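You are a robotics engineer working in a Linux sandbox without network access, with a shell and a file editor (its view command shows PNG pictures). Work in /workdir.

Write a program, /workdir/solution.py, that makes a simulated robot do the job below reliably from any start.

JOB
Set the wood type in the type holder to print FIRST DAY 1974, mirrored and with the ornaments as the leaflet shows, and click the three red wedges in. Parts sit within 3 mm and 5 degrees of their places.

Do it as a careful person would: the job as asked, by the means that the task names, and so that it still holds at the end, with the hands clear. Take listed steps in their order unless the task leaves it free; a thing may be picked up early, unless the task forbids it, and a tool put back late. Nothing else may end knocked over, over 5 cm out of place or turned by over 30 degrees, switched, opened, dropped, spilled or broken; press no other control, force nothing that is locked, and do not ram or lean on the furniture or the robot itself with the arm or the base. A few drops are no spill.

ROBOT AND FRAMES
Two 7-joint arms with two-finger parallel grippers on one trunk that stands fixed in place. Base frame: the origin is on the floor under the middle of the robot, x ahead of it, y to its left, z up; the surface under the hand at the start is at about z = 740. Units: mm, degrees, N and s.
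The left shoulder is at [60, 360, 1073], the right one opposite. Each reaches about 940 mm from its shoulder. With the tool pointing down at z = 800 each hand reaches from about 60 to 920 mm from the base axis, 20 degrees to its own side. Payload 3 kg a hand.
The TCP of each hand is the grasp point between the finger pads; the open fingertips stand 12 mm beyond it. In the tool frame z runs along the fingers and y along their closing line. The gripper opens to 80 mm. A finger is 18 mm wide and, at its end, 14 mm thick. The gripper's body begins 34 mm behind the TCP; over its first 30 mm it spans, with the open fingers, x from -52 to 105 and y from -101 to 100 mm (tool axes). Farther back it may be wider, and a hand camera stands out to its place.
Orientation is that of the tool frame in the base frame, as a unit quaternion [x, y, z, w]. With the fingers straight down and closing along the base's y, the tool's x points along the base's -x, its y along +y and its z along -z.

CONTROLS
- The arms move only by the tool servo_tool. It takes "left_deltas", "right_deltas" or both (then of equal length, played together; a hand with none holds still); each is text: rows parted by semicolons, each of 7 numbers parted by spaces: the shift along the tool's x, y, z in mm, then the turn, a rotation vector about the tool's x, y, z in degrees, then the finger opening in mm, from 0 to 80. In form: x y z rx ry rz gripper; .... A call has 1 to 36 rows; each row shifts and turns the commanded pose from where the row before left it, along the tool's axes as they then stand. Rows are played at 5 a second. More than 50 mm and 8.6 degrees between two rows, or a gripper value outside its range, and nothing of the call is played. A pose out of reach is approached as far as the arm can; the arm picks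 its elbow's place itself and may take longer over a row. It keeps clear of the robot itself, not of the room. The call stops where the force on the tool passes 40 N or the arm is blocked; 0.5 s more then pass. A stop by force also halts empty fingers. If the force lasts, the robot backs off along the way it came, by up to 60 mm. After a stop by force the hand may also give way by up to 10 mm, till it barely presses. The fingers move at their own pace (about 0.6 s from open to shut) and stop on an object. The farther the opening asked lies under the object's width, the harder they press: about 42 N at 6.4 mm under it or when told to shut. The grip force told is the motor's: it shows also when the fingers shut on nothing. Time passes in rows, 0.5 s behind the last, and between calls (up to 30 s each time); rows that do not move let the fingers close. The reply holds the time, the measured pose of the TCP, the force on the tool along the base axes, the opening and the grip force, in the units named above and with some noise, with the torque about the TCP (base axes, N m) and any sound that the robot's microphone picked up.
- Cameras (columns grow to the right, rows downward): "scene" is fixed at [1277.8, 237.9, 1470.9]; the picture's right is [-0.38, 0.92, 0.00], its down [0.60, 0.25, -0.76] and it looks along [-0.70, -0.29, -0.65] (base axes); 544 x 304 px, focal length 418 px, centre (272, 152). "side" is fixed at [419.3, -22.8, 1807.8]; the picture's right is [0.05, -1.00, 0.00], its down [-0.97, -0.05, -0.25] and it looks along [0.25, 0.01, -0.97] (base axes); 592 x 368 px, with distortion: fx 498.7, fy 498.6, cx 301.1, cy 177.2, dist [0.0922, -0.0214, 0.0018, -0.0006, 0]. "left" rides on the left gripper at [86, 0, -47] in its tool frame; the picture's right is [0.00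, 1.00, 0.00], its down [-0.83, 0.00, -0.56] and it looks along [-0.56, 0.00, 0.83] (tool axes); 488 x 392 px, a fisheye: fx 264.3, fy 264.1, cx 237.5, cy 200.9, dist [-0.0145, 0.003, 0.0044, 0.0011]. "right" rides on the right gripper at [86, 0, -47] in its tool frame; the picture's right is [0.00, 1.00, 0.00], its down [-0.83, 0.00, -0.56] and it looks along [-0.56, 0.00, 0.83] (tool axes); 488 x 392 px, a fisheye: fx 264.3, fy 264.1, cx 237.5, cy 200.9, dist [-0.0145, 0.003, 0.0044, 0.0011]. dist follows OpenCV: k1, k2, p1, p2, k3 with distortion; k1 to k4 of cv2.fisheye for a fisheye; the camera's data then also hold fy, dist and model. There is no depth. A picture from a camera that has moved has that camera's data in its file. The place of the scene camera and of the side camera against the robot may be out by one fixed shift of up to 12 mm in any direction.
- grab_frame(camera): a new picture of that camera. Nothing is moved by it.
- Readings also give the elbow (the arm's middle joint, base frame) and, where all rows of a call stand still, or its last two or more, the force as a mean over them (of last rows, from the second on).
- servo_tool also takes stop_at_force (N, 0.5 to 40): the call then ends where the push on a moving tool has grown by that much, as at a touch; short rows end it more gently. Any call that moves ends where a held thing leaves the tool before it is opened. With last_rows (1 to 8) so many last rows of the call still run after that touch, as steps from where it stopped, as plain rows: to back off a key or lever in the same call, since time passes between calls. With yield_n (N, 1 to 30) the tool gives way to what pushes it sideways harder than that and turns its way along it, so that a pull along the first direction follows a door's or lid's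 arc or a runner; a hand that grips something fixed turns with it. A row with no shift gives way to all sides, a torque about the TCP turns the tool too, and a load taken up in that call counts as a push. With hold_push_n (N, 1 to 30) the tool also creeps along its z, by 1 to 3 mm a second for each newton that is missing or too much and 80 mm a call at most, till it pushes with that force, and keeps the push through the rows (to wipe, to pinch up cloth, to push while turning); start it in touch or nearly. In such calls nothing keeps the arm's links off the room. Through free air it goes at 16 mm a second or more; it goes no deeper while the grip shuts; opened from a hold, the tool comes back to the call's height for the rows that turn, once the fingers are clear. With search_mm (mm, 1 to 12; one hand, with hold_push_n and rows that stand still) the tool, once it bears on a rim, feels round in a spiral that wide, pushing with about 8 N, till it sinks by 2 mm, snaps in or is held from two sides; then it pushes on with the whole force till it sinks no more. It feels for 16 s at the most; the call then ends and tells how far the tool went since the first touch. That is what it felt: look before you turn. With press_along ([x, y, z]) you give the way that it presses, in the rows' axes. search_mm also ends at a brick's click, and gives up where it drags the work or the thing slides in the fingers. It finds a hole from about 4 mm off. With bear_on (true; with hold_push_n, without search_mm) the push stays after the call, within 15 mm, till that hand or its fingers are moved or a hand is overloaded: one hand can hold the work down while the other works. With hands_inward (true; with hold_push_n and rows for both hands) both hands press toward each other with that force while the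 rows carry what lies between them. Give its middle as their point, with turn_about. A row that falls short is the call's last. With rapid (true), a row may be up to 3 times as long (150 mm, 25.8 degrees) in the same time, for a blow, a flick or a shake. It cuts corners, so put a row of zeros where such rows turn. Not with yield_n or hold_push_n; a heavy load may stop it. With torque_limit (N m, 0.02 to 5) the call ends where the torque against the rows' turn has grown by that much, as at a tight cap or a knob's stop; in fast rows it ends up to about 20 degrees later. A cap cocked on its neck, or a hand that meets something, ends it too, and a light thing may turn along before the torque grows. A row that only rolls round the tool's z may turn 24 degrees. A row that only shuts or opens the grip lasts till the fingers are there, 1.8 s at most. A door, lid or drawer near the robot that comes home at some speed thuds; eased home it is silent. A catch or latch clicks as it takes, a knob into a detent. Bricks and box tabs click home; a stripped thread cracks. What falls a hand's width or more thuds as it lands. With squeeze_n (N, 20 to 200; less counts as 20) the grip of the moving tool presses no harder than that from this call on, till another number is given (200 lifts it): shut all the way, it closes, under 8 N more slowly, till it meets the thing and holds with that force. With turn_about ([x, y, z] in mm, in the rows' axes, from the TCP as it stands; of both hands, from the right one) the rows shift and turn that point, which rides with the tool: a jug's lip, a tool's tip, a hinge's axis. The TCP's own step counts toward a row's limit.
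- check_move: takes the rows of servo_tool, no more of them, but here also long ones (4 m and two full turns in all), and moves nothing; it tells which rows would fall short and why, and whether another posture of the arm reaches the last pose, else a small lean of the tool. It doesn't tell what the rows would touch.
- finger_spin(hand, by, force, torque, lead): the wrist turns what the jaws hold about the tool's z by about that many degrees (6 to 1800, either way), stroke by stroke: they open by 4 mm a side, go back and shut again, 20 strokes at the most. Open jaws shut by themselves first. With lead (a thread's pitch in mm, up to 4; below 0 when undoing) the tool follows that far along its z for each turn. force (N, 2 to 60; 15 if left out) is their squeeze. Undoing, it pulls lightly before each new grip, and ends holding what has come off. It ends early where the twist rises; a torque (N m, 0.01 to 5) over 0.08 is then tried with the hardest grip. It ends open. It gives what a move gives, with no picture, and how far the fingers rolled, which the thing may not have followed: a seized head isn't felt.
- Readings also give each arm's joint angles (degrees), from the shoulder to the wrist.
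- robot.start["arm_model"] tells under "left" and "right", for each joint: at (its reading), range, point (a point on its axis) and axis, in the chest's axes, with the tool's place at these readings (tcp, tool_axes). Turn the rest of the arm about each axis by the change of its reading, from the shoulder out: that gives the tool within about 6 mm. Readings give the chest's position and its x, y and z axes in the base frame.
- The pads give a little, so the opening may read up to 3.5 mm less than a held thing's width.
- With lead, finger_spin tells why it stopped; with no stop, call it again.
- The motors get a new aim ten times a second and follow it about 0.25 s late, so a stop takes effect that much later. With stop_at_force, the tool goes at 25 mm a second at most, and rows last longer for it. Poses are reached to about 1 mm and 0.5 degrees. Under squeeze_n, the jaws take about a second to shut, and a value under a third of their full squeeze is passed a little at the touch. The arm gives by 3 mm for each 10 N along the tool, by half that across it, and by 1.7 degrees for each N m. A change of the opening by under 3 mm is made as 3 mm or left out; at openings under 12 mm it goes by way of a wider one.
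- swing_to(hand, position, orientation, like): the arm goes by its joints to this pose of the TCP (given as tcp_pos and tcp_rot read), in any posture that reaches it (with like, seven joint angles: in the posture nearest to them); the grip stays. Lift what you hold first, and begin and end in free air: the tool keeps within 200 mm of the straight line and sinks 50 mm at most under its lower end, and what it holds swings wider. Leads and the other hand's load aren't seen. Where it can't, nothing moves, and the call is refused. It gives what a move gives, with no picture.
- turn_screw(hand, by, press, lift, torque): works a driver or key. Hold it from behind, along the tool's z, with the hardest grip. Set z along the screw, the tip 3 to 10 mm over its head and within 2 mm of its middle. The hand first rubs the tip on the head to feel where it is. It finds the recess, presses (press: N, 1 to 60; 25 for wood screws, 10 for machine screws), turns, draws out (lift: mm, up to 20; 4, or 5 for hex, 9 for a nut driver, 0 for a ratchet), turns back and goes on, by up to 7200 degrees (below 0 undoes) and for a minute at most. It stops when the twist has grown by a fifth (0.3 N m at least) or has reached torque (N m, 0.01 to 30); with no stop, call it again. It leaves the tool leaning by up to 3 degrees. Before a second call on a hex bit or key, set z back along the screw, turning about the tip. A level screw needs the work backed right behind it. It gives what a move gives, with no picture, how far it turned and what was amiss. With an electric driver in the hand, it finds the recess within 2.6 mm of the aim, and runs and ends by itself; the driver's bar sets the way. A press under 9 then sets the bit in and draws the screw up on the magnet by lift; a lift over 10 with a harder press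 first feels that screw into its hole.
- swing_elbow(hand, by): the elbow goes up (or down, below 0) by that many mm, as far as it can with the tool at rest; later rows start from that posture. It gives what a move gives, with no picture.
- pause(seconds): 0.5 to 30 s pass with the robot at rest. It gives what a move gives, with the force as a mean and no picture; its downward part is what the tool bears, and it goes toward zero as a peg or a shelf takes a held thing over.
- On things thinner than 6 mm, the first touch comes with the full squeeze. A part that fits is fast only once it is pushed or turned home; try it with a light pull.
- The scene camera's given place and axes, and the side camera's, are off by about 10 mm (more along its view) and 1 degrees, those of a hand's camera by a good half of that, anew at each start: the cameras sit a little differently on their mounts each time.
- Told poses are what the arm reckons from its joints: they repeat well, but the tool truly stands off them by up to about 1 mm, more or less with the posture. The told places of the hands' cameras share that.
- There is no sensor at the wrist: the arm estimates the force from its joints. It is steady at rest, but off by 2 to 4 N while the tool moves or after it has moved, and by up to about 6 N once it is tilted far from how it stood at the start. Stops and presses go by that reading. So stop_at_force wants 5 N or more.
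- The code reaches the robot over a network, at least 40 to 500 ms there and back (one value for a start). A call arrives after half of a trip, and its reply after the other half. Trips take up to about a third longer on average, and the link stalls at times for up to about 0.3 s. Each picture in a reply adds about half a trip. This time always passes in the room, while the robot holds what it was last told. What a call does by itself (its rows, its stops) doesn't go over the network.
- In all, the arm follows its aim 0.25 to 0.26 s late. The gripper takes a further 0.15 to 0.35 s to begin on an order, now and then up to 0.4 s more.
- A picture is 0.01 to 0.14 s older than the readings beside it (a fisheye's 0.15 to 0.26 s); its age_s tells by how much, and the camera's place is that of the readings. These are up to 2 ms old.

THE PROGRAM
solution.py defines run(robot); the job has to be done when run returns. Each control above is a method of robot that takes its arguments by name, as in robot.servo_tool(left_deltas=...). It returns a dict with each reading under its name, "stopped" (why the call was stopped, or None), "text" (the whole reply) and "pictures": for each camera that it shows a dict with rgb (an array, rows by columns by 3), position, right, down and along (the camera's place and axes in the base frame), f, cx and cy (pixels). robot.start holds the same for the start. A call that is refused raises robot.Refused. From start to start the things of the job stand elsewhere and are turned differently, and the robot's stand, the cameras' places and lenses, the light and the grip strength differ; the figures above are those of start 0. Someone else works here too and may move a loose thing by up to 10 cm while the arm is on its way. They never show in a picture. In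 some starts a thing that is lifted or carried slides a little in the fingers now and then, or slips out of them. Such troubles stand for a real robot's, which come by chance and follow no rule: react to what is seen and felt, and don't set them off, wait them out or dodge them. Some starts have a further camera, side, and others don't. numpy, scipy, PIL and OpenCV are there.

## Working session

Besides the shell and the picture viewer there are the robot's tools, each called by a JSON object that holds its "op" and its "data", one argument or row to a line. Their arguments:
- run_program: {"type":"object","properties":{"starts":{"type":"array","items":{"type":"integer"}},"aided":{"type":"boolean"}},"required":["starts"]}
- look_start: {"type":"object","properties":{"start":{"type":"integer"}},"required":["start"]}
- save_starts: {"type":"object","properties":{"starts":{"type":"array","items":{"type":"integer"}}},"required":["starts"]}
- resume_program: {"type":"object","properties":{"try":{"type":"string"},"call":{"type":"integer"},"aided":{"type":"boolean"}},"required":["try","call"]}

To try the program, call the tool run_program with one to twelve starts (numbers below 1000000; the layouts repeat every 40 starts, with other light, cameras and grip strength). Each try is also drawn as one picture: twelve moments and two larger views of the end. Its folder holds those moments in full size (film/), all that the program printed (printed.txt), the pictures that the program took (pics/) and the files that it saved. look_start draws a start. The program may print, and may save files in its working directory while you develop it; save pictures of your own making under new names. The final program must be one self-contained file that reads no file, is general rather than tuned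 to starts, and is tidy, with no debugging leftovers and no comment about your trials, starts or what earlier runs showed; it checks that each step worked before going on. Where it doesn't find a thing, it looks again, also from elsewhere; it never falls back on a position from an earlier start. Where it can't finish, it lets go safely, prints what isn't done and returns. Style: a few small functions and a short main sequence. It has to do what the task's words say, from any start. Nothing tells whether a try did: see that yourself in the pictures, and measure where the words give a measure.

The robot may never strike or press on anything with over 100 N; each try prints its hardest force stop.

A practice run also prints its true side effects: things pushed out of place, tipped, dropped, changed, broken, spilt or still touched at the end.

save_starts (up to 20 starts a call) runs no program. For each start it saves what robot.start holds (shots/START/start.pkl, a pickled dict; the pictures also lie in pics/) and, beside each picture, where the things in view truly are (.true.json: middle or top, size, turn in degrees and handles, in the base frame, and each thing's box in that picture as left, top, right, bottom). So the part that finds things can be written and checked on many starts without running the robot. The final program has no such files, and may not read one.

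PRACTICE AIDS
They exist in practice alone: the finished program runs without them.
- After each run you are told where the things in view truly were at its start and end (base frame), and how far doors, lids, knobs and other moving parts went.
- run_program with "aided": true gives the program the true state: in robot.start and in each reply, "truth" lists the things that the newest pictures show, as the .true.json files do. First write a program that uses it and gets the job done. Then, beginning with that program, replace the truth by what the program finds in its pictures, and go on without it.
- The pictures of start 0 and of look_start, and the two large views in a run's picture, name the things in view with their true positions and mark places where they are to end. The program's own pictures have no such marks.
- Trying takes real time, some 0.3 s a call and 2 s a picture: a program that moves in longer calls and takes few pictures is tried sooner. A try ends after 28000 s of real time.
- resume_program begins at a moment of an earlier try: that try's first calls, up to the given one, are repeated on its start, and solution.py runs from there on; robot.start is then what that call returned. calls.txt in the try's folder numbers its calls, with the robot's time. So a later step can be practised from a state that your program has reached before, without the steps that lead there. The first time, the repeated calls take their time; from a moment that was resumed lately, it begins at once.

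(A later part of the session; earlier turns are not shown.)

```bash
cd /workdir/dev && ls -la . parts exp && cat build.sh && wc -l parts/*.py && cat parts/a_things.py
```

```text
.:
total 556
drwxr-xr-x 6 agent agent   4096 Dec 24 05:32 .
drwxr-xr-x 8 agent agent   4096 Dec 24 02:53 ..
drwxr-xr-x 2 agent agent   4096 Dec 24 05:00 __pycache__
-rw-r--r-- 1 agent agent  82221 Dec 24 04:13 ba.pkl
-rwxr-xr-x 1 agent agent    113 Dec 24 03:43 build.sh
-rw-r--r-- 1 agent agent   1449 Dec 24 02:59 cal0.pkl
-rw-r--r-- 1 agent agent    943 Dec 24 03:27 cal_12.pkl
-rw-r--r-- 1 agent agent    943 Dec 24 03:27 cal_16.pkl
-rw-r--r-- 1 agent agent    943 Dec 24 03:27 cal_32.pkl
-rw-r--r-- 1 agent agent    943 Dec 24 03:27 cal_33.pkl
-rw-r--r-- 1 agent agent    943 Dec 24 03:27 cal_5.pkl
-rw-r--r-- 1 agent agent  73732 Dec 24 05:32 core.py
-rw-r--r-- 1 agent agent   1778 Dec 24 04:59 dbg.py
-rw-r--r-- 1 agent agent   3310 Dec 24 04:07 dv.py
-rw-r--r-- 1 agent agent    311 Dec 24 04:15 ed.py
drwxr-xr-x 2 agent agent   4096 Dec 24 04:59 exp
-rw-r--r-- 1 agent agent    165 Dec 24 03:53 exp.sh
-rw-r--r-- 1 agent agent  16300 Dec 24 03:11 fits0.pkl
-rw-r--r-- 1 agent agent  16300 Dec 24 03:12 fits1.pkl
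-rw-r--r-- 1 agent agent   2897 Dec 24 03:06 geo.py
-rw-r--r-- 1 agent agent 133256 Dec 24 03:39 layouts.pkl
-rw-r--r-- 1 agent agent   2942 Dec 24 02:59 mv.py
drwxr-xr-x 2 agent agent   4096 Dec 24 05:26 parts
drwxr-xr-x 2 agent agent   4096 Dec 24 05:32 parts_020
-rw-r--r-- 1 agent agent    725 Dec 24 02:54 sheet.py
-rw-r--r-- 1 agent agent    743 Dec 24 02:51 summ.py
-rw-r--r-- 1 agent agent    390 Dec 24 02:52 t1.py
-rw-r--r-- 1 agent agent   3170 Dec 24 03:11 t10.py
-rw-r--r-- 1 agent agent    408 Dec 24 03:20 t11.py
-rw-r--r-- 1 agent agent    476 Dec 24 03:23 t12.py
-rw-r--r-- 1 agent agent    412 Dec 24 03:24 t13.py
-rw-r--r-- 1 agent agent   1186 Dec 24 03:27 t14.py
-rw-r--r-- 1 agent agent    958 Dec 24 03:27 t15.py
-rw-r--r-- 1 agent agent   1510 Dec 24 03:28 t16.py
-rw-r--r-- 1 agent agent   1251 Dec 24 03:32 t17.py
-rw-r--r-- 1 agent agent    859 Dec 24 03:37 t18.py
-rw-r--r-- 1 agent agent   1613 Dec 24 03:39 t19.py
-rw-r--r-- 1 agent agent   1253 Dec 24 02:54 t2.py
-rw-r--r-- 1 agent agent   1878 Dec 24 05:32 t20.py
-rw-r--r-- 1 agent agent    584 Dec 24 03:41 t21.py
-rw-r--r-- 1 agent agent    771 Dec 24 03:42 t22.py
-rw-r--r-- 1 agent agent    348 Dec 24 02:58 t3.py
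-rw-r--r-- 1 agent agent   1022 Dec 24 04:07 t30.py
-rw-r--r-- 1 agent agent   2185 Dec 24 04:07 t31.py
-rw-r--r-- 1 agent agent    152 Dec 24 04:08 t32.py
-rw-r--r-- 1 agent agent   3576 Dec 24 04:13 t33.py
-rw-r--r-- 1 agent agent    698 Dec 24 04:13 t34.py
-rw-r--r-- 1 agent agent    859 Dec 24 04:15 t35.py
-rw-r--r-- 1 agent agent   3153 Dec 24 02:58 t4.py
-rw-r--r-- 1 agent agent    506 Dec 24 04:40 t40.py
-rw-r--r-- 1 agent agent   1075 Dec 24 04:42 t41.py
-rw-r--r-- 1 agent agent    204 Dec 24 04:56 t42.py
-rw-r--r-- 1 agent agent   2189 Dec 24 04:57 t43.py
-rw-r--r-- 1 agent agent    992 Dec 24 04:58 t44.py
-rw-r--r-- 1 agent agent    834 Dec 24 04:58 t45.py
-rw-r--r-- 1 agent agent    702 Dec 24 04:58 t46.py
-rw-r--r-- 1 agent agent    372 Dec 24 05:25 t47.py
-rw-r--r-- 1 agent agent   1175 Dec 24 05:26 t48.py
-rw-r--r-- 1 agent agent    782 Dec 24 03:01 t5.py
-rw-r--r-- 1 agent agent   1018 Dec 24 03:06 t6.py
-rw-r--r-- 1 agent agent   1321 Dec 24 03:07 t7.py
-rw-r--r-- 1 agent agent   1634 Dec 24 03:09 t8.py
-rw-r--r-- 1 agent agent   1054 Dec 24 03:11 t9.py

exp:
total 36
drwxr-xr-x 2 agent agent 4096 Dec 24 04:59 .
drwxr-xr-x 6 agent agent 4096 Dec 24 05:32 ..
-rw-r--r-- 1 agent agent 1286 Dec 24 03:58 _head.py
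-rw-r--r-- 1 agent agent 1619 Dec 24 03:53 e1.py
-rw-r--r-- 1 agent agent 1210 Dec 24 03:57 e2.py
-rw-r--r-- 1 agent agent  723 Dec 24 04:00 e3.py
-rw-r--r-- 1 agent agent 2682 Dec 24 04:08 e4.py
-rw-r--r-- 1 agent agent  336 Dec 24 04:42 e5.py
-rw-r--r-- 1 agent agent 1345 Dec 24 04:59 e6.py

parts:
total 100
drwxr-xr-x 2 agent agent  4096 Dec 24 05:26 .
drwxr-xr-x 6 agent agent  4096 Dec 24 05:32 ..
-rw-r--r-- 1 agent agent  8308 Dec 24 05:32 a_things.py
-rw-r--r-- 1 agent agent  9849 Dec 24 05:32 b_view.py
-rw-r--r-- 1 agent agent  9308 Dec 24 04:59 c_find.py
-rw-r--r-- 1 agent agent  4341 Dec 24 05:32 d_parts.py
-rw-r--r-- 1 agent agent  7212 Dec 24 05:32 e_hand.py
-rw-r--r-- 1 agent agent 14241 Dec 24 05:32 f_scene.py
-rw-r--r-- 1 agent agent  8413 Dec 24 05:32 g_plan.py
-rw-r--r-- 1 agent agent 12060 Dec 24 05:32 h_job.py
#!/bin/sh
cat /workdir/dev/parts/[a-z]_*.py > /workdir/dev/core.py; cp /workdir/dev/core.py /workdir/solution.py
  210 parts/a_things.py
  191 parts/b_view.py
  174 parts/c_find.py
   78 parts/d_parts.py
  165 parts/e_hand.py
  292 parts/f_scene.py
  168 parts/g_plan.py
  261 parts/h_job.py
 1539 total
"""Set FIRST DAY 1974 in wood type, mirrored, in the type holder and click the three wedges in.

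Lengths are in mm, angles in degrees, poses are 4 x 4 matrices in the base frame. A part's own frame has its
origin in the middle of its foot, x along the row and z up to its face.
"""
from dataclasses import dataclass, field
from functools import cached_property, lru_cache
from itertools import product

import cv2
import numpy as np
from scipy.ndimage import gaussian_filter1d
from scipy.optimize import differential_evolution, least_squares, minimize
from scipy.spatial import KDTree
from scipy.spatial.transform import Rotation
import sys; sys.path.insert(0, '/workdir/dev'); from dbg import LOG  # DEBUG

# ---------------------------------------------------------------- what the things look like

TABLE = 740.0
RIM, FLOOR = TABLE + 22, TABLE + 10
BODY, FACE = 20.4, 23.0
STROKE, ROUNDING = 2.8, 0.3

# Width along the row, depth across it and the strokes of the face, mirrored as they are cut.
KINDS = {
    "F": (13.0, 20.6, "3 -7.4 3 7.2 -3.6 7.2; 3 .2 -2.4 .2"),
    "I": (10.0, 20.6, "0 -7.4 0 7.4"),
    "R": (14.9, 20.6, "3.8 -7.3 3.8 7.1 -.9 7.1 -2.9 6 -4 3.4 -3.2 .6 -.6 -.4 3.8 -.4; -.3 -1 -4.2 -7.3"),
    "S": (14.4, 20.6, "-3.6 5 -1.5 7 1.6 6.9 3.7 4.8 3.2 1.4 -3.2 -1.4 -3.7 -4.8 -1.6 -6.9 1.5 -7 3.6 -5"),
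    "T": (15.6, 20.6, "-5.2 7.3 5.2 7.3; 0 7.3 0 -7.3"),
    "D": (16.0, 20.6, "4.4 -7.3 4.4 7.3 0 7.1 -2.6 5.8 -4.5 2.2 -4.5 -2.2 -2.6 -5.8 0 -7.1 4.4 -7.3"),
    "A": (17.2, 20.6, "-5.5 -7.5 0 7.4 5.5 -7.5; -3.5 -2.9 3.5 -2.9"),
    "Y": (16.4, 20.6, "-4.9 7.3 0 -.2 4.9 7.3; 0 -.2 0 -7.3"),
    "1": (11.6, 20.6, "-1.7 -7.3 -1.7 7.5 2.2 4.5"),
    "9": (14.0, 20.6, "-4.1 3.1 -2.8 6 0 7.3 2.8 6 4 3.1 2.8 .2 0 -1.4 -2.8 .2 -4.1 3.1 -3.6 -2 -1.6 -5.8 1.9 -7.2"),
    "7": (14.2, 20.6, "4.1 7.2 -4.3 7.2 1.4 -7.2"),
    "4": (16.0, 20.6, "-2.2 -7.2 -2.2 7.4 5 -3 -4.7 -3"),
    "star": (16.2, 20.6, "0 6.7 1.5 2.6 5.9 3.4 3 0 5.9 -3.4 1.5 -2.6 0 -6.7 -1.5 -2.6 -5.9 -3.4 -3 0 -5.9 3.4 -1.5 2.6"),
    "horn": (33.0, 20.6, "-12.4 1 -8 -3.1 -4 -5.6 0 -6.9 4 -5.4 8 -2.5 13.2 3.6; -13.3 .6 -10.9 4.8 -10.3 0;"
                         "0 -6.9 -4.3 -4.8 -4 -.5 0 1.5 4 -.5 4.3 -4.8 0 -6.9"),
    "waves": (33.0, 50.5, ""),
    "wedge": (14.0, 20.6, ""),
    "E": (13.5, 20.6, "-3.5 -7.3 3.3 -7.3 3.3 7.3 -3.5 7.3; 3.3 0 -2.3 0"),
    "L": (12.6, 20.6, "3 7.3 3 -7.3 -3.5 -7.3"),
    "2": (14.7, 20.6, "4 4.4 1.4 7 -1.5 6.9 -3.7 4.5 -3.2 1.7 4.2 -7.2 -4.2 -7.2"),
}
SAME_BOTH_WAYS = {"I", "S", "star", "waves", "wedge"}
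WEDGE_HEIGHT, WEDGE_FOOT, WEDGE_TAPER = 20.7, (8.0, 18.8), 8.3

# The holder seen from above: its outline and its pockets as middle x, middle y, length, width.
OUTLINE = (0.0, 0.0, 175.6, 111.3)
POCKETS = [(22.7, 33.4, 83.75, 21.75), (22.7, 0.0, 97.9, 21.75), (22.7, -33.4, 103.9, 21.75), (-61.4, 0.0, 34.2, 51.3)]
EDGE = -1.1  # where its edges show, against its top
# What the leaflet puts into each pocket, from its right end on; a wedge closes each of the three rows.
LINES = [["F", "I", "R", "S", "T"], ["D", "A", "Y", "horn"], ["star", "1", "9", "7", "4", "star"], ["waves"]]

# Leaflets are A3 sheets that lean back. Their dark and their grey pictures, as corners leftward and upward of the
# middle of the foot: first the job's leaflet, then that of the neighbouring kit.
SHEET, LEAN = (420.0, 297.0), 30.0
LEAFLETS = [
    ("186 222 105 210 114 160 194 172; 80 118 -43 100 -30 24 94 44; -58 108 -196 108 -196 20 -58 20",
     "98 207 3 194 13 141 100 141; -14 221 -96 208 -88 159 -6 172; -114 221 -196 208 -188 158 -106 170;"
     "188 91 106 78 115 28 196 41"),
    ("199 191 176 208 107 180 128 162; 93 66 66 87 -42 49 -11 24; -57 93 -194 93 -194 36 -57 36",
     "96 191 74 208 6 180 25 162; -5 191 -27 208 -95 180 -76 162; -105 191 -127 208 -195 180 -176 162;"
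     "199 48 176 64 107 36 128 19"),
]


def numbers(text):
    """Point lists from text: x y x y ..., parted by semicolons."""
    return [np.array(part.split(), float).reshape(-1, 2) for part in text.split(";") if part.strip()]


def grid(*ranges):
    """All combinations of the given x, y and z values, as an array of points."""
    return np.stack(np.meshgrid(*ranges, indexing="ij"), axis=-1).squeeze().astype(float)


def rectangle(x, y, length, width, z=0.0):
    return np.array([[x + i * length / 2, y + j * width / 2, z] for i, j in ((-1, -1), (1, -1), (1, 1), (-1, 1))])


def radius_of(kind):
    return np.linalg.norm([*KINDS[kind][:2], FACE + 3]) / 2


@lru_cache(None)
def solid(kind):
    """Corners of a part's body and its faces as lists of corner numbers, anticlockwise from outside."""
    size = np.subtract(KINDS[kind][:2], ROUNDING)
    levels = [(size, 0), (size, BODY)]
    if kind == "wedge":
        levels = [(WEDGE_FOOT, 0), (size, WEDGE_TAPER), (size, WEDGE_HEIGHT)]
    corners = np.vstack([rectangle(0, 0, *extent, z) for extent, z in levels])
    last = len(corners) - 4
    sides = [[k + i, k + (i + 1) % 4, k + 4 + (i + 1) % 4, k + 4 + i] for k in range(0, last, 4) for i in range(4)]
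    return corners, np.array([[last, last + 1, last + 2, last + 3], [3, 2, 1, 0]] + sides)


@lru_cache(None)
def glyph(kind):
    """The raised face as a bitmap of 8 px a mm, and the matrix that takes its pixels to the part's x, y."""
    width, depth, text = KINDS[kind]
    strokes, thickness = numbers(text), STROKE
    if kind == "waves":
        x = np.linspace(-13.5, 13.5, 25)
        strokes, thickness = [np.c_[x, y - 2.1 * np.sin(x * np.pi / 14)] for y in (-20, -10, 0, 10, 20)], 1.8
    bitmap = np.zeros((int(depth * 8), int(width * 8)), np.uint8)
    middle = (np.array(bitmap.shape[::-1]) - 1) / 2
    lines = [np.int32((stroke * 8 + middle) * 16) for stroke in strokes]
    if kind == "star":
        cv2.fillPoly(bitmap, lines, 255, shift=4)
    else:
        cv2.polylines(bitmap, lines, False, 255, round(thickness * 8), shift=4)
    return bitmap, np.array([[1 / 8, 0, -middle[0] / 8], [0, 1 / 8, -middle[1] / 8], [0, 0, 1]])


# ---------------------------------------------------------------- poses


def pose(position=(0, 0, 0), turn=(0, 0, 0)):
    """A pose from a position and a rotation vector."""
    matrix = np.eye(4)
    matrix[:3, :3] = cv2.Rodrigues(np.radians(np.array(turn, float)))[0]
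    matrix[:3, 3] = position
    return matrix


def upright(x, y, z, yaw):
    return pose((x, y, z), (0, 0, yaw))


def shifted(matrix, shift):
    return pose(shift) @ matrix


def inverse(matrix):
    return np.linalg.inv(matrix)


def apply(matrix, points):
    return np.asarray(points, float) @ matrix[:3, :3].T + matrix[:3, 3]


def turn_of(matrix):
    return Rotation.from_matrix(matrix[:3, :3]).as_rotvec(degrees=True)


def yaw_of(matrix):
    return np.degrees(np.arctan2(matrix[1, 0], matrix[0, 0]))


def tilt_of(matrix):
    return np.degrees(np.arccos(np.clip(matrix[2, 2], -1, 1)))


def wrapped(angle, period=360):
    return (angle + period / 2) % period - period / 2


def unit(vector):
    return vector / np.linalg.norm(vector, axis=-1, keepdims=True)


def apart(a, b):
    """Distance between two points, seen from above."""
    return float(np.hypot(a[0] - b[0], a[1] - b[1]))


@dataclass(eq=False)
class Part:
    kind: str
    pose: np.ndarray
    misfit: float = 0.0
    seated: bool = False
    sure: bool = False
    rivals: dict = field(default_factory=dict)

    @property
    def middle(self):
        return apply(self.pose, (0, 0, BODY / 2))

    @property
    def corners(self):
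        size, height = KINDS[self.kind][:2], WEDGE_HEIGHT if self.kind == "wedge" else FACE
        return apply(self.pose, np.vstack([rectangle(0, 0, *size), rectangle(0, 0, *size, height)]))

    @property
    def level(self):
        return self.corners[:, 2].min()

    @property
    def stands(self):
        return tilt_of(self.pose) < 12


def on_level(kind, at, z):
    """A part's pose, raised or lowered till the part touches this level."""
    return shifted(at, (0, 0, z - Part(kind, at).level))


@lru_cache(None)
def rests(kind):
    """The poses in which a part can rest at the origin: standing, on each of its sides, and on its face."""
    turns = [(0, 0, 0), (0, 90, 0), (0, -90, 0), (90, 0, 0), (-90, 0, 0), (180, 0, 0)]
    return [on_level(kind, pose(turn=turn) @ pose((0, 0, -BODY / 2)), 0) for turn in turns]
```

```bash
cd /workdir/dev && cat parts/b_view.py parts/c_find.py
```

```text
# ---------------------------------------------------------------- pictures


class View:
    """A picture of a hand camera, with the camera's true mount taken into account."""

    def __init__(self, picture, camera, tool, opening=80.0):
        self.picture, self.camera, self.tool, self.opening = picture, camera, tool, opening
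        left, _, right = np.linalg.svd(np.array([picture[axis] for axis in ("right", "down", "along")], float).T)
        self.told = pose(tool[:3, 3])
        self.told[:3, :3] = left @ right
        if camera.mount is None:
            camera.mount = pose(apply(inverse(self.told), picture["position"]))
        self.focal = np.array([picture["f"], picture.get("fy", picture["f"])])
        self.centre = np.array([picture["cx"], picture["cy"]])
        rgb = np.asarray(picture["rgb"], np.float32)
        if camera.balance is None:
            grey = np.median(rgb[20:200, 100:-100].reshape(-1, 3), axis=0)
            camera.balance = np.float32(grey.mean() / grey)
        glare = np.clip((rgb.min(axis=2, keepdims=True) - 215) / 30, 0, 1)
        red, green, blue = np.moveaxis(rgb * (camera.balance * (1 - glare) + glare), 2, 0)
        self.grey = (red + green + blue) / 3
        self.wood = np.maximum(np.minimum(red - blue, 3 * (green - blue)), 0)
        self.red = np.maximum(red - green - 1.2 * np.maximum(green - blue, 0), 0)

    @property
    def pose(self):
        return self.told @ self.camera.mount

    @property
    def eye(self):
        return self.pose[:3, 3]

    def bent(self, angle):
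        return angle * np.polyval([*self.picture["dist"][::-1], 1], angle ** 2)

    def project(self, points):
        at = self.pose
        local = (np.asarray(points, float) - at[:3, 3]) @ at[:3, :3]
        radius = np.hypot(local[..., :1], local[..., 1:2]) + 1e-9
        return local[..., :2] * self.bent(np.arctan2(radius, local[..., 2:])) / radius * self.focal + self.centre

    @property
    def clear(self):
        """1 where the picture shows the room, 0 outside the lens and on the hand's own fingers."""
        if not hasattr(self, "_clear"):
            self._clear = np.zeros(self.grey.shape, np.float32)
            cv2.circle(self._clear, np.int32(self.centre).tolist(), int(self.focal[0] * 1.0), 1, -1)
            self._clear[[0, -1]] = self._clear[:, [0, -1]] = 0
            for side, (low, high) in product((1, -1), FINGER_OUTLINES):
                corners = np.array(list(product(*zip(low, high)))) + (0, self.opening / 2, 0)
                outline = self.project(apply(self.tool, corners * (1, side, 1)))
                cv2.fillConvexPoly(self._clear, cv2.convexHull(np.int32(outline)), 0)
        return self._clear

    def sample(self, image, points, smooth=cv2.INTER_LINEAR):
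        """The image's values where these points (rows by columns by 3) appear."""
        return cv2.remap(image, np.float32(self.project(points)), None, smooth)

    def shows(self, points):
        return bool(self.sample(self.clear, np.reshape(points, (1, -1, 3))).min() > 0.5)

    def colour_of(self, kind):
        return self.red if kind == "wedge" else self.wood


FINGER_OUTLINES = [((-10, -1, -10), (10, 15, 13)), ((-12, 7, -40), (12, 28, -8)), ((-33, -40, -60), (33, 80, -33))]


class Patch:
    """A small undistorted cut-out of a view round a point, onto which parts can be drawn for comparison."""

    FINE = 3

    def __init__(self, view, point, radius):
        self.view, self.eye = view, view.eye
        along = unit(point - self.eye)
        right = unit(np.cross(view.pose[:3, 1], along))
        axes = np.array([right, np.cross(along, right), along])
        self.scale = min(view.focal[0] / np.linalg.norm(point - self.eye), 48 / radius)
        focal = self.scale * np.linalg.norm(point - self.eye)
        self.size = 2 * int(radius * self.scale + 3)
        steps = (np.arange(self.size) - (self.size - 1) / 2) / focal
        self.points = self.eye + along + steps[None, :, None] * axes[0] + steps[:, None, None] * axes[1]
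        middle = (self.size * self.FINE - 1) / 2
        lens = np.array([[focal * self.FINE, 0, middle], [0, focal * self.FINE, middle], [0, 0, 1]])
        self.matrix = lens @ np.c_[axes, -axes @ self.eye]

    def read(self, image):
        return self.view.sample(image, self.points)

    def canvas(self):
        return np.zeros((self.size * self.FINE,) * 2, np.uint8)

    def outline(self, points):
        image = points @ self.matrix[:, :3].T + self.matrix[:, 3]
        return np.int32(np.clip(image[:, :2] / np.maximum(image[:, 2:], 1), -4000, 4000) * 16)

    def shrunk(self, canvas):
        small = cv2.resize(canvas, (self.size,) * 2, interpolation=cv2.INTER_AREA)
        return cv2.GaussianBlur(np.float32(small) / 255, (5, 5), 0.7)

    def silhouette(self, points):
        return self.shrunk(cv2.fillConvexPoly(self.canvas(), cv2.convexHull(self.outline(points)), 255, shift=4)) > 0.3

    def draw(self, kind, at):
        """How much of each pixel every face of the part covers with its own colour."""
        corners, faces = solid(kind)
        corners = apply(at, corners)
        normals = np.cross(corners[faces[:, 1]] - corners[faces[:, 0]], corners[faces[:, 2]] - corners[faces[:, 1]])
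        facing = faces[np.einsum("ij,ij->i", normals, self.eye - corners[faces[:, 0]]) > 0]
        outline, labels = self.outline(corners), self.canvas()
        for number, face in enumerate(facing):
            cv2.fillConvexPoly(labels, outline[face], number + 1, shift=4)
        if kind != "wedge" and apply(inverse(at), self.eye)[2] > BODY:
            bitmap, to_part = glyph(kind)
            for z in (BODY, (BODY + FACE) / 2, FACE):
                warp = self.matrix @ at @ np.array([[1, 0, 0], [0, 1, 0], [0, 0, z], [0, 0, 1]]) @ to_part
                labels[cv2.warpPerspective(bitmap, warp, labels.shape, flags=cv2.INTER_NEAREST) > 0] = 0
        return np.array([self.shrunk(cv2.compare(labels, n + 1, cv2.CMP_EQ)) for n in range(max(len(facing), 1))])


class Sighting:
    """The pixels of one view that tell about one part: its own and those close round it, but no other part's."""

    def __init__(self, view, part, others=(), margin=4.0):
        self.patch = patch = Patch(view, part.middle, radius_of(part.kind) + margin)
        self.colour = patch.read(view.colour_of(part.kind))
        corners = part.corners
        if part.seated:
            corners[:, 2] = np.maximum(corners[:, 2], RIM + 1)
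        own = np.uint8(patch.silhouette(corners))
        depth = cv2.distanceTransform(own, cv2.DIST_L2, 3) - cv2.distanceTransform(1 - own, cv2.DIST_L2, 3)
        self.used = (depth > -margin * patch.scale - 1) & (patch.read(view.clear) > 0.9)
        self.used &= (own > 0) | ~patch.silhouette(part.corners)
        distance = np.linalg.norm(part.middle - patch.eye)
        for other in others:
            if other is not part and apart(other.middle, part.middle) < 90:
                covered = cv2.dilate(np.uint8(patch.silhouette(other.corners)), np.ones((5, 5))) > 0
                behind = np.linalg.norm(other.middle - patch.eye) > distance
                self.used &= ~(covered & (depth < 2)) if behind else ~covered
        self.seen = float(self.used[depth > 0].mean()) if own.any() else 0.0
        self.blank = not self.used.any() or self.colour[self.used].std() < 4

    def errors(self, kind, at):
        """What the drawn part leaves unexplained in the picture, with free shading and sharpness."""
        faces = self.patch.draw(kind, at)
        whole, colour = faces.sum(axis=0), self.colour[self.used]
        rows, columns = np.indices(whole.shape) / self.patch.size - 0.5
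        blur = cv2.GaussianBlur(whole, (0, 0), 1.2) - whole
        terms = np.vstack([[np.ones_like(whole), whole, blur, whole * rows, whole * columns], faces])[:, self.used]
        gains = np.linalg.solve(terms @ terms.T + np.diag([1e-3, 1e-3, 0.3, 1, 1] + [3.0] * len(faces)), terms @ colour)
        return (colour - gains @ terms * (gains[1] > 0) + self.blank * 5) / (2 * colour.std() + 1)


FREE = np.diag([1, 1, 1, 4, 4, 4.0])
ON_LEVEL = FREE[[0, 1, 5]]
GOOD_FIT = 0.23


def nudged(at, step):
    """A part's pose after a small shift and turn about its middle, both along the base's axes."""
    middle = apply(at, (0, 0, BODY / 2))
    return pose(middle + step[:3], step[3:]) @ pose(-middle) @ at


def fit_part(views, part, others=(), freedoms=ON_LEVEL, rounds=6):
    """The part moved along the given freedoms to where its drawing matches the views best."""
    at, misfit = part.pose, 9.0
    for number in range(rounds):
        if number % 3 == 0:
            guess = Part(part.kind, at, seated=part.seated)
            sightings = [Sighting(view, guess, [other for other in others if other is not part]) for view in views]
            sightings = [sighting for sighting in sightings if sighting.seen > 0.3]
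            if all(sighting.blank for sighting in sightings):
                return Part(part.kind, at, 9.0, part.seated)
            probe = (1.0 if number == 0 else 0.5) / min(sighting.patch.scale for sighting in sightings)

        def errors(amounts):
            return np.concatenate([s.errors(part.kind, nudged(at, amounts @ freedoms)) for s in sightings])

        now = errors(np.zeros(len(freedoms)))
        slopes = np.array([errors(step) - errors(-step) for step in np.eye(len(freedoms)) * probe]) / (2 * probe)
        weighted = slopes / np.hypot(1, now / 0.25)
        step = -np.linalg.solve(weighted @ slopes.T + 0.3 * np.eye(len(freedoms)), weighted @ now)
        trials = {k: float(np.sqrt(np.mean(errors(np.clip(k * step, -3, 3)) ** 2))) for k in (0.5, 1, 2)}
        best = min(trials, key=trials.get)
        at, misfit = nudged(at, np.clip(best * step, -3, 3) @ freedoms), trials[best]
    return Part(part.kind, at, misfit, part.seated)


# ---------------------------------------------------------------- finding the leaflets and the holder


def sheet_pose(x, y, yaw):
    """A leaflet's frame: y along its foot, z up the sheet, x out of its back."""
    return upright(x, y, TABLE, yaw) @ pose(turn=(0, LEAN, 0)) @ pose((0, 0, 6))


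def screened(view, points, leaflets):
    """Which of the points lie behind a leaflet in this view."""
    hidden = np.zeros(points.shape[:-1], bool)
    for leaflet in leaflets:
        eye, ends = apply(inverse(leaflet), view.eye), apply(inverse(leaflet), points)
        through = eye + (ends - eye) * (eye[0] / (eye[0] - ends[..., :1] + 1e-9))
        inside = (np.abs(through[..., 1]) < SHEET[0] / 2 + 4) & (np.abs(through[..., 2] - SHEET[1] / 2) < SHEET[1] / 2)
        hidden |= inside & (eye[0] * ends[..., 0] < 0)
    return hidden


def contrast(image, valid, reach):
    """The brightness against that of the surroundings, 0 where nothing is seen."""
    level, valid = np.log(np.float32(image) + 12), np.float32(valid)
    around = cv2.GaussianBlur(level * valid, (0, 0), reach) / (cv2.GaussianBlur(valid, (0, 0), reach) + 1e-6)
    return (level - around) * valid


def mosaic(views, points, reach, leaflets=()):
    """The contrast on a plane of points, from all views together."""
    total, count = 0.0, 0.3
    for view in views:
        valid = (view.sample(view.clear, points) > 0.9) & ~screened(view, points, leaflets)
        total, count = total + contrast(view.sample(view.grey, points), valid, reach), count + valid
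    return np.float32(total / count)


def best_match(image, template):
    """The highest correlation, and the row and column of the template's corner there."""
    _, score, _, (column, row) = cv2.minMaxLoc(cv2.matchTemplate(image + grain(image.shape), template, cv2.TM_CCOEFF_NORMED))
    return score, row, column


def grain(shape):
    """A fine chequer that keeps blank areas from matching anything."""
    return np.float32(np.indices(shape).sum(axis=0) % 2) * 0.1


def find_leaflet(views, pictures, xs=(650, 1100), ys=(-700, 900)):
    """The pose of the leaflet with these pictures that stands within the given bounds, or None."""
    across, up = np.arange(-SHEET[0] / 2, SHEET[0] / 2 + 1, 5), np.arange(0, SHEET[1] - 40, 5)
    drawn = np.full((len(across), len(up)), 180, np.uint8)
    for text, grey in zip(pictures, (50, 110)):
        cv2.fillPoly(drawn, [np.int32((quad - (across[0], 0))[:, ::-1] * 16 / 5) for quad in numbers(text)], grey, shift=4)
    template = contrast(cv2.GaussianBlur(drawn, (0, 0), 0.8), drawn > 0, 8)
    line, tries = np.arange(*ys, 5), []
    for x in np.arange(*xs, 10):
        score, row, _ = best_match(mosaic(views, apply(sheet_pose(x, 0, 0), grid(0, line, up)), 8), template)
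        tries.append((score, x, line[row] - across[0]))

    def mismatch(place):
        return -best_match(mosaic(views, apply(sheet_pose(*place), grid(0, across, up)), 8), template)[0]

    start = np.array([*max(tries)[1:], 0.0])
    steps = np.vstack([start, start + np.diag([6, 6, 2])])
    found = minimize(mismatch, start, method="Nelder-Mead", options=dict(initial_simplex=steps, xatol=0.3, fatol=1e-3))
    LOG.say("leaflet", found.x, found.fun)  # DEBUG
    return sheet_pose(*found.x) if found.fun < -0.5 else None


def search_holder(views, leaflets, middle=(650, 100), reach=(400, 650), filling=()):
    """The rough pose of the holder, with these parts in it, somewhere round the given middle; or None."""
    xs, ys = (np.arange(m - r, m + r, 3.0) for m, r in zip(middle, reach))
    image, tries = mosaic(views, grid(xs, ys, RIM), 7, leaflets), []
    shapes = [(rectangle(*OUTLINE), 80)] + [(rectangle(*pocket), 35) for pocket in POCKETS]
    shapes += [(part.corners[:4], 130) for part in filling]
    for yaw in range(0, 360, 6):
        drawn = np.full((73, 73), 130, np.uint8)
        for corners, grey in shapes:
            corners = apply(upright(108, 108, 0, yaw), corners)
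            cv2.fillConvexPoly(drawn, np.int32(corners[:, 1::-1] * 16 / 3), grey, shift=4)
        tries.append((*best_match(image, contrast(cv2.GaussianBlur(drawn, (0, 0), 0.8), drawn > 0, 7)), yaw))
    score, row, column, yaw = max(tries)
    LOG.say("holder search", score, xs[row + 36], ys[column + 36], yaw)  # DEBUG
    return upright(xs[row + 36], ys[column + 36], RIM, yaw) if score > 0.35 else None


@lru_cache(None)
def rim_points():
    """Points on the holder's top edges, the way along each edge, the way onto the top, and which edge a pocket."""
    rows = []
    for number, box in enumerate([OUTLINE] + POCKETS):
        corners = rectangle(*box, EDGE)
        for start, end in zip(corners, np.roll(corners, -1, axis=0)):
            along, length = unit(end - start), np.linalg.norm(end - start)
            onto = np.cross(along, (0, 0, 1 if number else -1))
            places = np.linspace(4, length - 4, max(5, round(length / 5)))
            rows += [(start + along * place, along, onto, number > 0) for place in places]
    return [np.array(column) for column in zip(*rows)]


def uncovered(view, parts):
    """1 where the view shows neither the hand nor one of the parts."""
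    usable = view.clear.copy()
    for part in parts:
        cv2.fillConvexPoly(usable, cv2.convexHull(np.int32(view.project(part.corners))), 0)
    return cv2.erode(usable, np.ones((7, 7)))


def rim_in_view(view, holder, reach, usable):
    """The rim points that can be seen, the pixels where their edges are, the edges' normals and their strengths."""
    points, along, onto, pocket = rim_points()
    pixels = view.project(apply(holder, points))
    tangents = unit(view.project(apply(holder, points + along / 10)) - pixels)
    normals = tangents[:, ::-1] * (1, -1)
    normals *= np.sign(np.sum(normals * (view.project(apply(holder, points + onto / 10)) - pixels), axis=1))[:, None]
    steps = np.arange(-reach - 2, reach + 2.01, 0.25)
    lines = np.float32(pixels[:, None] + steps[:, None] * normals[:, None])
    profiles = np.mean([cv2.remap(view.grey, lines + np.float32(k * tangents[:, None]), None, cv2.INTER_LINEAR)
                        for k in range(-2, 3)], axis=0)
    slopes = gaussian_filter1d((profiles / (profiles.max(axis=1, keepdims=True) + 5)) ** 1.6, 2.5, axis=1, order=1)
    slopes[~pocket] = np.abs(slopes[~pocket])
    peak = slopes[:, 7:-7].argmax(axis=1) + 7
    before, top, after = (slopes[np.arange(len(peak)), peak + k] for k in (-1, 0, 1))
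    offsets = steps[peak] + np.clip((before - after) / np.minimum(before - 2 * top + after, -1e-9) / 8, -0.25, 0.25)
    strength = np.clip(top / 0.03, 0, 1) * (np.abs(offsets) < reach)
    side = np.sum(unit(points - apply(inverse(holder), view.eye)) * onto, axis=1)
    edge_on = ~pocket & (side > 0) & (side < 0.15)
    seen = (cv2.remap(usable, np.float32(pixels[None]), None, cv2.INTER_LINEAR)[0] > 0.9) & ~edge_on
    return points[seen], (pixels + offsets[:, None] * normals)[seen], normals[seen], strength[seen], pocket[seen]


def fit_holder(view, guess, parts=(), reaches=(10, 8, 6, 4, 3, 2, 2), trust=0.5):
    """The holder's pose as its edges show it in this view, and the share of its edges that fit it.

    The parts hide some of the edges; trust tells how firmly the holder is taken to lie on the table.
    """
    usable, holder, share = uncovered(view, parts), guess, 0.0
    for reach in reaches:
        points, pixels, normals, strength, pocket = rim_in_view(view, holder, reach, usable)
        if len(points) < 50:
            return guess, 0.0
        weights = strength * np.where(pocket, 1, 0.5)

        def distances(step):
            at = holder @ pose(step[:3], step[3:6])
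            return np.sum((view.project(apply(at, points)) - pixels) * normals, axis=1) - step[6] * pocket

        def errors(step):
            at, scale = holder @ pose(step[:3], step[3:6]), reach / 5
            misses = distances(step) * weights
            robust = np.sign(misses) * scale * np.sqrt(np.log1p((misses / scale) ** 2))
            level = np.r_[at[2, 3] - RIM, at[2, :2] * 400] * trust * (1 if reach < 5 else 10)
            return np.r_[robust, level, step[:6] / 100, step[6] * 2]

        step = least_squares(errors, np.zeros(7), max_nfev=12).x
        share = float(np.average((np.abs(distances(step)) < 0.9) & (strength > 0.3), weights=1 + 2 * pocket))
        holder = holder @ pose(step[:3], step[3:6])
    return holder, share


def solve_mount(camera, views, holders):
    """The mount under which the holder lies still on the table in all views, that holder, and each view's miss."""
    corners = rectangle(*OUTLINE)
    seen = [apply(inverse(view.pose) @ holder, corners) for view, holder in zip(views, holders)]

    def misses(values):
        mount, wanted = camera.mount @ pose(values[:3], values[3:6]), apply(upright(*values[6:8], RIM, values[8]), corners)
        return np.array([apply(view.told @ mount, points) - wanted for view, points in zip(views, seen)])

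    first = np.r_[np.zeros(6), holders[-1][:2, 3], yaw_of(holders[-1])]
    found = least_squares(lambda values: np.r_[misses(values).ravel(), values[:3] / 20, values[3:6]], first, loss="soft_l1").x
    mount = camera.mount @ pose(found[:3], found[3:6])
    return mount, upright(*found[6:8], RIM, found[8]), np.abs(misses(found)).max(axis=(1, 2))
```

```bash
cd /workdir/dev && cat parts/d_parts.py parts/e_hand.py
```

```text
# ---------------------------------------------------------------- finding the parts


def slant(view, points):
    """How many degrees from straight down the view looks at the points."""
    return np.degrees(np.arccos(unit(view.eye - points)[..., 2]))


def coloured_spots(views, leaflets, known=(), level=TABLE):
    """Places on a level where all views that can tell show a small wooden or red thing that isn't known."""
    points = grid(np.arange(250, 1050, 2), np.arange(-600, 750, 2), level + 13)
    least = np.full(points.shape[:2], np.inf, np.float32)
    disc = cv2.getStructuringElement(cv2.MORPH_ELLIPSE, (37, 37))
    for view in views:
        valid = (view.sample(view.clear, points) > 0.9) & (slant(view, points) < 62) & ~screened(view, points, leaflets)
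        colour = view.sample(np.maximum(view.wood, view.red), points)
        colour -= 2 * cv2.morphologyEx(cv2.GaussianBlur(colour, (0, 0), 2), cv2.MORPH_OPEN, disc)
        colour *= valid * view.sample(uncovered(view, known), points)
        light = cv2.GaussianBlur(view.sample(view.grey, points), (0, 0), 15)
        share = cv2.GaussianBlur(colour, (0, 0), 3) / (light + 20)
        least = np.where(cv2.erode(np.uint8(valid), np.ones((7, 7))) > 0, np.minimum(least, share), least)
    least[np.isinf(least)] = 0
    peaks = (least == cv2.dilate(least, np.ones((15, 15)))) & (least > 0.05)
    return points[peaks][np.argsort(-least[peaks])]


def likely_parts(view, spot, kinds, level, fallen):
    """Parts of these kinds round the spot that look like what the view shows there, the likeliest first."""
    tries, height = [], level + BODY / 2
    for kind in kinds:
        slack = 0.75 * radius_of(kind)
        patch = Patch(view, np.r_[spot[:2], height], radius_of(kind) + slack)
        colour, cut = patch.read(view.colour_of(kind)) * patch.read(view.clear), round(slack * patch.scale)
        yaws = range(0, 180 if kind in SAME_BOTH_WAYS and not fallen else 360, 15)
        for rest, yaw in product(rests(kind)[:None if fallen else 1], yaws):
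            at = upright(*spot[:2], level, yaw) @ rest
            score, row, column = best_match(colour, patch.draw(kind, at).sum(axis=0)[cut:-cut, cut:-cut])
            rays = patch.points[tuple(patch.size // 2 + np.array([[row - cut, 0], [column - cut, 0]]))] - view.eye
            there, here = rays * (height - view.eye[2]) / rays[:, 2:]
            tries.append(Part(kind, shifted(at, there - here), -score, seated=TABLE + 5 < level < RIM - 5))
    return sorted(tries, key=lambda part: part.misfit)


def recognise(views, spot, others, level=TABLE, fallen=None):
    """The standing part that fits best at a spot, with the misfits of the kinds that come close.

    If fallen names a kind, it is the best fitting part of that kind instead, however it rests.
    """
    near = grid(spot[0] + np.arange(-6, 7, 3), spot[1] + np.arange(-6, 7, 3), level + BODY / 2)
    red = views[0].sample(views[0].red, near).mean() > views[0].sample(views[0].wood, near).mean()
    kinds, chosen = [fallen] if fallen else [kind for kind in KINDS if (kind == "wedge") == red], []
    for view in views[:None if fallen else 1]:
        wanted = len(chosen) + (4 if fallen else 5)
        for part in likely_parts(view, spot, kinds, level, fallen):
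            if len(chosen) < wanted and not any(alike(part, other, 40) for other in chosen):
                chosen.append(part)
    fits = sorted((fit_part(views, part, others) for part in chosen), key=lambda part: part.misfit)
    fits[0].rivals = {part.kind: part.misfit for part in fits[::-1]}
    return fits[0]


def alike(part, other, degrees):
    """Whether two parts are of one kind and turned alike."""
    turns = [np.linalg.norm(turn_of(inverse(other.pose) @ at)) for at in same_looking(part.kind, part.pose)]
    return part.kind == other.kind and min(turns) < degrees


def same_looking(kind, at):
    return [at, at @ upright(0, 0, 0, 180)] if kind in SAME_BOTH_WAYS else [at]


def best_views(views, spot, leaflets, number=2):
    """The views that show a spot largest."""
    round_it = np.add(spot, rectangle(0, 0, 24, 24))
    good = [view for view in views if view.shows(round_it) and not screened(view, round_it, leaflets).any()]
    return sorted(good, key=lambda view: np.linalg.norm(view.eye - spot) ** 2 / (view.eye[2] - spot[2]))[:number]


# ---------------------------------------------------------------- the hands

DOWN = pose(turn=(0, 180, 0))
TIP = 12.0
TRAVEL = TABLE + 70
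SQUEEZE = 25


class Setback(Exception):
    """A step has not worked, and has to be planned anew."""


class Slip(Setback):
    """The held part has left the fingers."""


class GiveUp(Exception):
    """The job can't be finished."""


def pointing(position, heading=0.0, pitch=0.0, roll=0.0):
    """A tool pose with the fingers down, or pitched forward and rolled leftward, and the camera behind them."""
    return upright(*position, heading) @ pose(turn=(roll, 0, 0)) @ pose(turn=(0, -pitch, 0)) @ DOWN


def at_height(tool, z):
    return shifted(tool, (0, 0, z - tool[2, 3]))


def above(tool):
    """The pose drawn back along the fingers to the height at which the hand travels."""
    return tool @ pose((0, 0, min(TRAVEL - tool[2, 3], 80) / min(tool[2, 2], -0.5))) if tool[2, 3] < TRAVEL else tool


def hand_boxes(opening):
    """Middles and half sizes of the boxes that fingers, body, camera and wrist fill, in the tool's frame."""
    tips, knuckles = opening / 2 + 14, opening / 2 + 27
    boxes = [((-9, -tips, -10), (9, tips, TIP)), ((-11, -knuckles, -34), (11, knuckles, -8)),
             ((-33, -101, -100), (33, 101, -34)), ((-52, -22, -100), (105, 22, -33)), ((-65, -65, -330), (65, 65, -100))]
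    low, high = np.array(boxes, float).transpose(1, 0, 2)
    return (low + high) / 2, (high - low) / 2


def lowest(tool, opening):
    """The height of the hand's lowest corner."""
    middles, halves = hand_boxes(opening)
    return float((apply(tool, middles)[:, 2] - halves @ np.abs(tool[2, :3])).min())


def clearance(tool, opening, obstacles):
    """How far the hand is from the table and from the nearest obstacle point; below 0 where they overlap."""
    middles, halves = hand_boxes(opening)
    points = (obstacles - tool[:3, 3]) @ tool[:3, :3]
    points = points[(np.abs(points[:, :2]) < 125).all(axis=1)]
    gaps = np.abs(points[:, None] - middles) - halves
    distances = np.linalg.norm(np.maximum(gaps, 0), axis=2) + np.minimum(gaps.max(axis=2), 0)
    return min(distances.min(initial=100), lowest(tool, opening) - TABLE)


class Hand:
    """One arm with its gripper and its camera."""

    def __init__(self, robot, name):
        self.robot, self.name, self.reading = robot, name, robot.start
        self.side = 1 if name == "left" else -1
        self.shoulder = np.array([60, 360 * self.side, 1073])
        self.park = pointing((350, 500 * self.side, 980))
        self.opening, self.held, self.clicks = 80.0, None, 0
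        self.mount = self.balance = None

    @property
    def tool(self):
        tool = pose(self.reading[f"{self.name}_tcp_pos"])
        tool[:3, :3] = Rotation.from_quat(self.reading[f"{self.name}_tcp_rot"]).as_matrix()
        return tool

    @property
    def width(self):
        return self.reading[f"{self.name}_grip_width"]

    def look(self):
        picture = self.robot.grab_frame(camera=self.name)["pictures"][self.name]
        view = View(picture, self, self.tool, self.width)
        LOG.view(view)  # DEBUG
        return view

    def wrist_middle(self, tool):
        """The heading that the tool has at this place with the wrist in the middle of its range."""
        return np.degrees(np.arctan2(*(tool[:3, 3] - self.shoulder)[1::-1])) - 45 * self.side

    def heading(self, tool):
        middle = self.wrist_middle(tool)
        return middle + wrapped(np.degrees(np.arctan2(-tool[0, 1], tool[1, 1])) - middle)

    def leeway(self, tool):
        """How much stretch or turn of the wrist is left at this pose; below 0 it is out of reach."""
        along = tool[:3, 2]
        back = self.shoulder - (tool[:3, 3] - 207 * along)
        stretch = np.linalg.norm(back - 88 * unit(back - along * (back @ along)))
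        return min(713 - stretch, 156 - abs(self.heading(tool) - self.wrist_middle(tool)), tool[1, 3] * self.side + 290)

    def line(self, start, end, step=45.0):
        """Poses from start to end, a row apart, that turn the way the wrist can."""
        first, last = (np.r_[at[:3, 3], self.heading(at), turn_of(upright(0, 0, 0, -self.heading(at)) @ at @ DOWN)]
                       for at in (start, end))
        count = int(max(np.linalg.norm((last - first)[:3]) / step, np.linalg.norm((last - first)[3:]) / 8)) + 1
        return [upright(*at[:4]) @ pose(turn=at[4:]) @ DOWN for at in np.linspace(first, last, count + 1)[1:]]

    def rows(self, poses):
        steps = [inverse(a) @ b for a, b in zip(poses, poses[1:])]
        return [" ".join(f"{value:.3f}" for value in (*step[:3, 3], *turn_of(step), self.opening)) for step in steps]

    def can_follow(self, poses):
        rows = self.rows([self.tool, *poses[::-1][::len(poses) // 36 + 1][::-1]])
        try:
            return "short" not in self.robot.check_move(**{f"{self.name}_deltas": "; ".join(rows)})["text"]
        except self.robot.Refused:
            return False

    def play(self, poses, rest=1, **options):
        """Moves through the poses; gives why it was stopped, or None."""
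        rows = self.rows([self.tool, *poses] + [poses[-1]] * rest)
        for first in range(0, len(rows), 36):
            deltas = {f"{self.name}_deltas": "; ".join(rows[first:first + 36])}
            try:
                self.reading = self.robot.servo_tool(**deltas, squeeze_n=SQUEEZE, **options)
            except self.robot.Refused as refusal:
                raise Setback(f"a move was refused: {refusal}") from refusal
            LOG.move(self, poses[-1], options)  # DEBUG
            self.clicks += "snap" in self.reading["text"] or "click" in self.reading["text"]
            if self.held and self.width < 5:
                raise Slip(f"the {self.held.kind} has slipped out of the fingers")
            if self.reading["stopped"]:
                return self.reading["stopped"]
        return None

    def move(self, target, step=45.0, **options):
        return self.play(self.line(self.tool, target, step), **options)

    def shift(self, vector, step=45.0, **options):
        return self.move(shifted(self.tool, vector), step, **options)

    def off(self, target):
        """How far the tool is from a pose, with a degree counted as half a mm."""
        miss = inverse(target) @ self.tool
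        return max(np.linalg.norm(miss[:3, 3]), np.linalg.norm(turn_of(miss)) / 2)

    def settle(self, target, across=0.4, along=0.7):
        """Comes to the target again and again from one side, which cancels the joints' sticking."""
        for _ in range(6):
            miss = np.abs(apply(inverse(target), self.tool[:3, 3]))
            if miss[1] < across and max(miss[0], miss[2]) < along:
                return
            aside = shifted(target, (3, 3, 3))
            self.play([*self.line(self.tool, aside), aside, target], rest=2)

    def lower(self, z, step, force):
        """Goes straight down to this height; tells whether it got there without touching anything."""
        return not self.move(at_height(self.tool, z), step, stop_at_force=force)

    def set_fingers(self, opening):
        self.opening = min(opening, 80.0)
        self.play([self.tool], rest=2)
```

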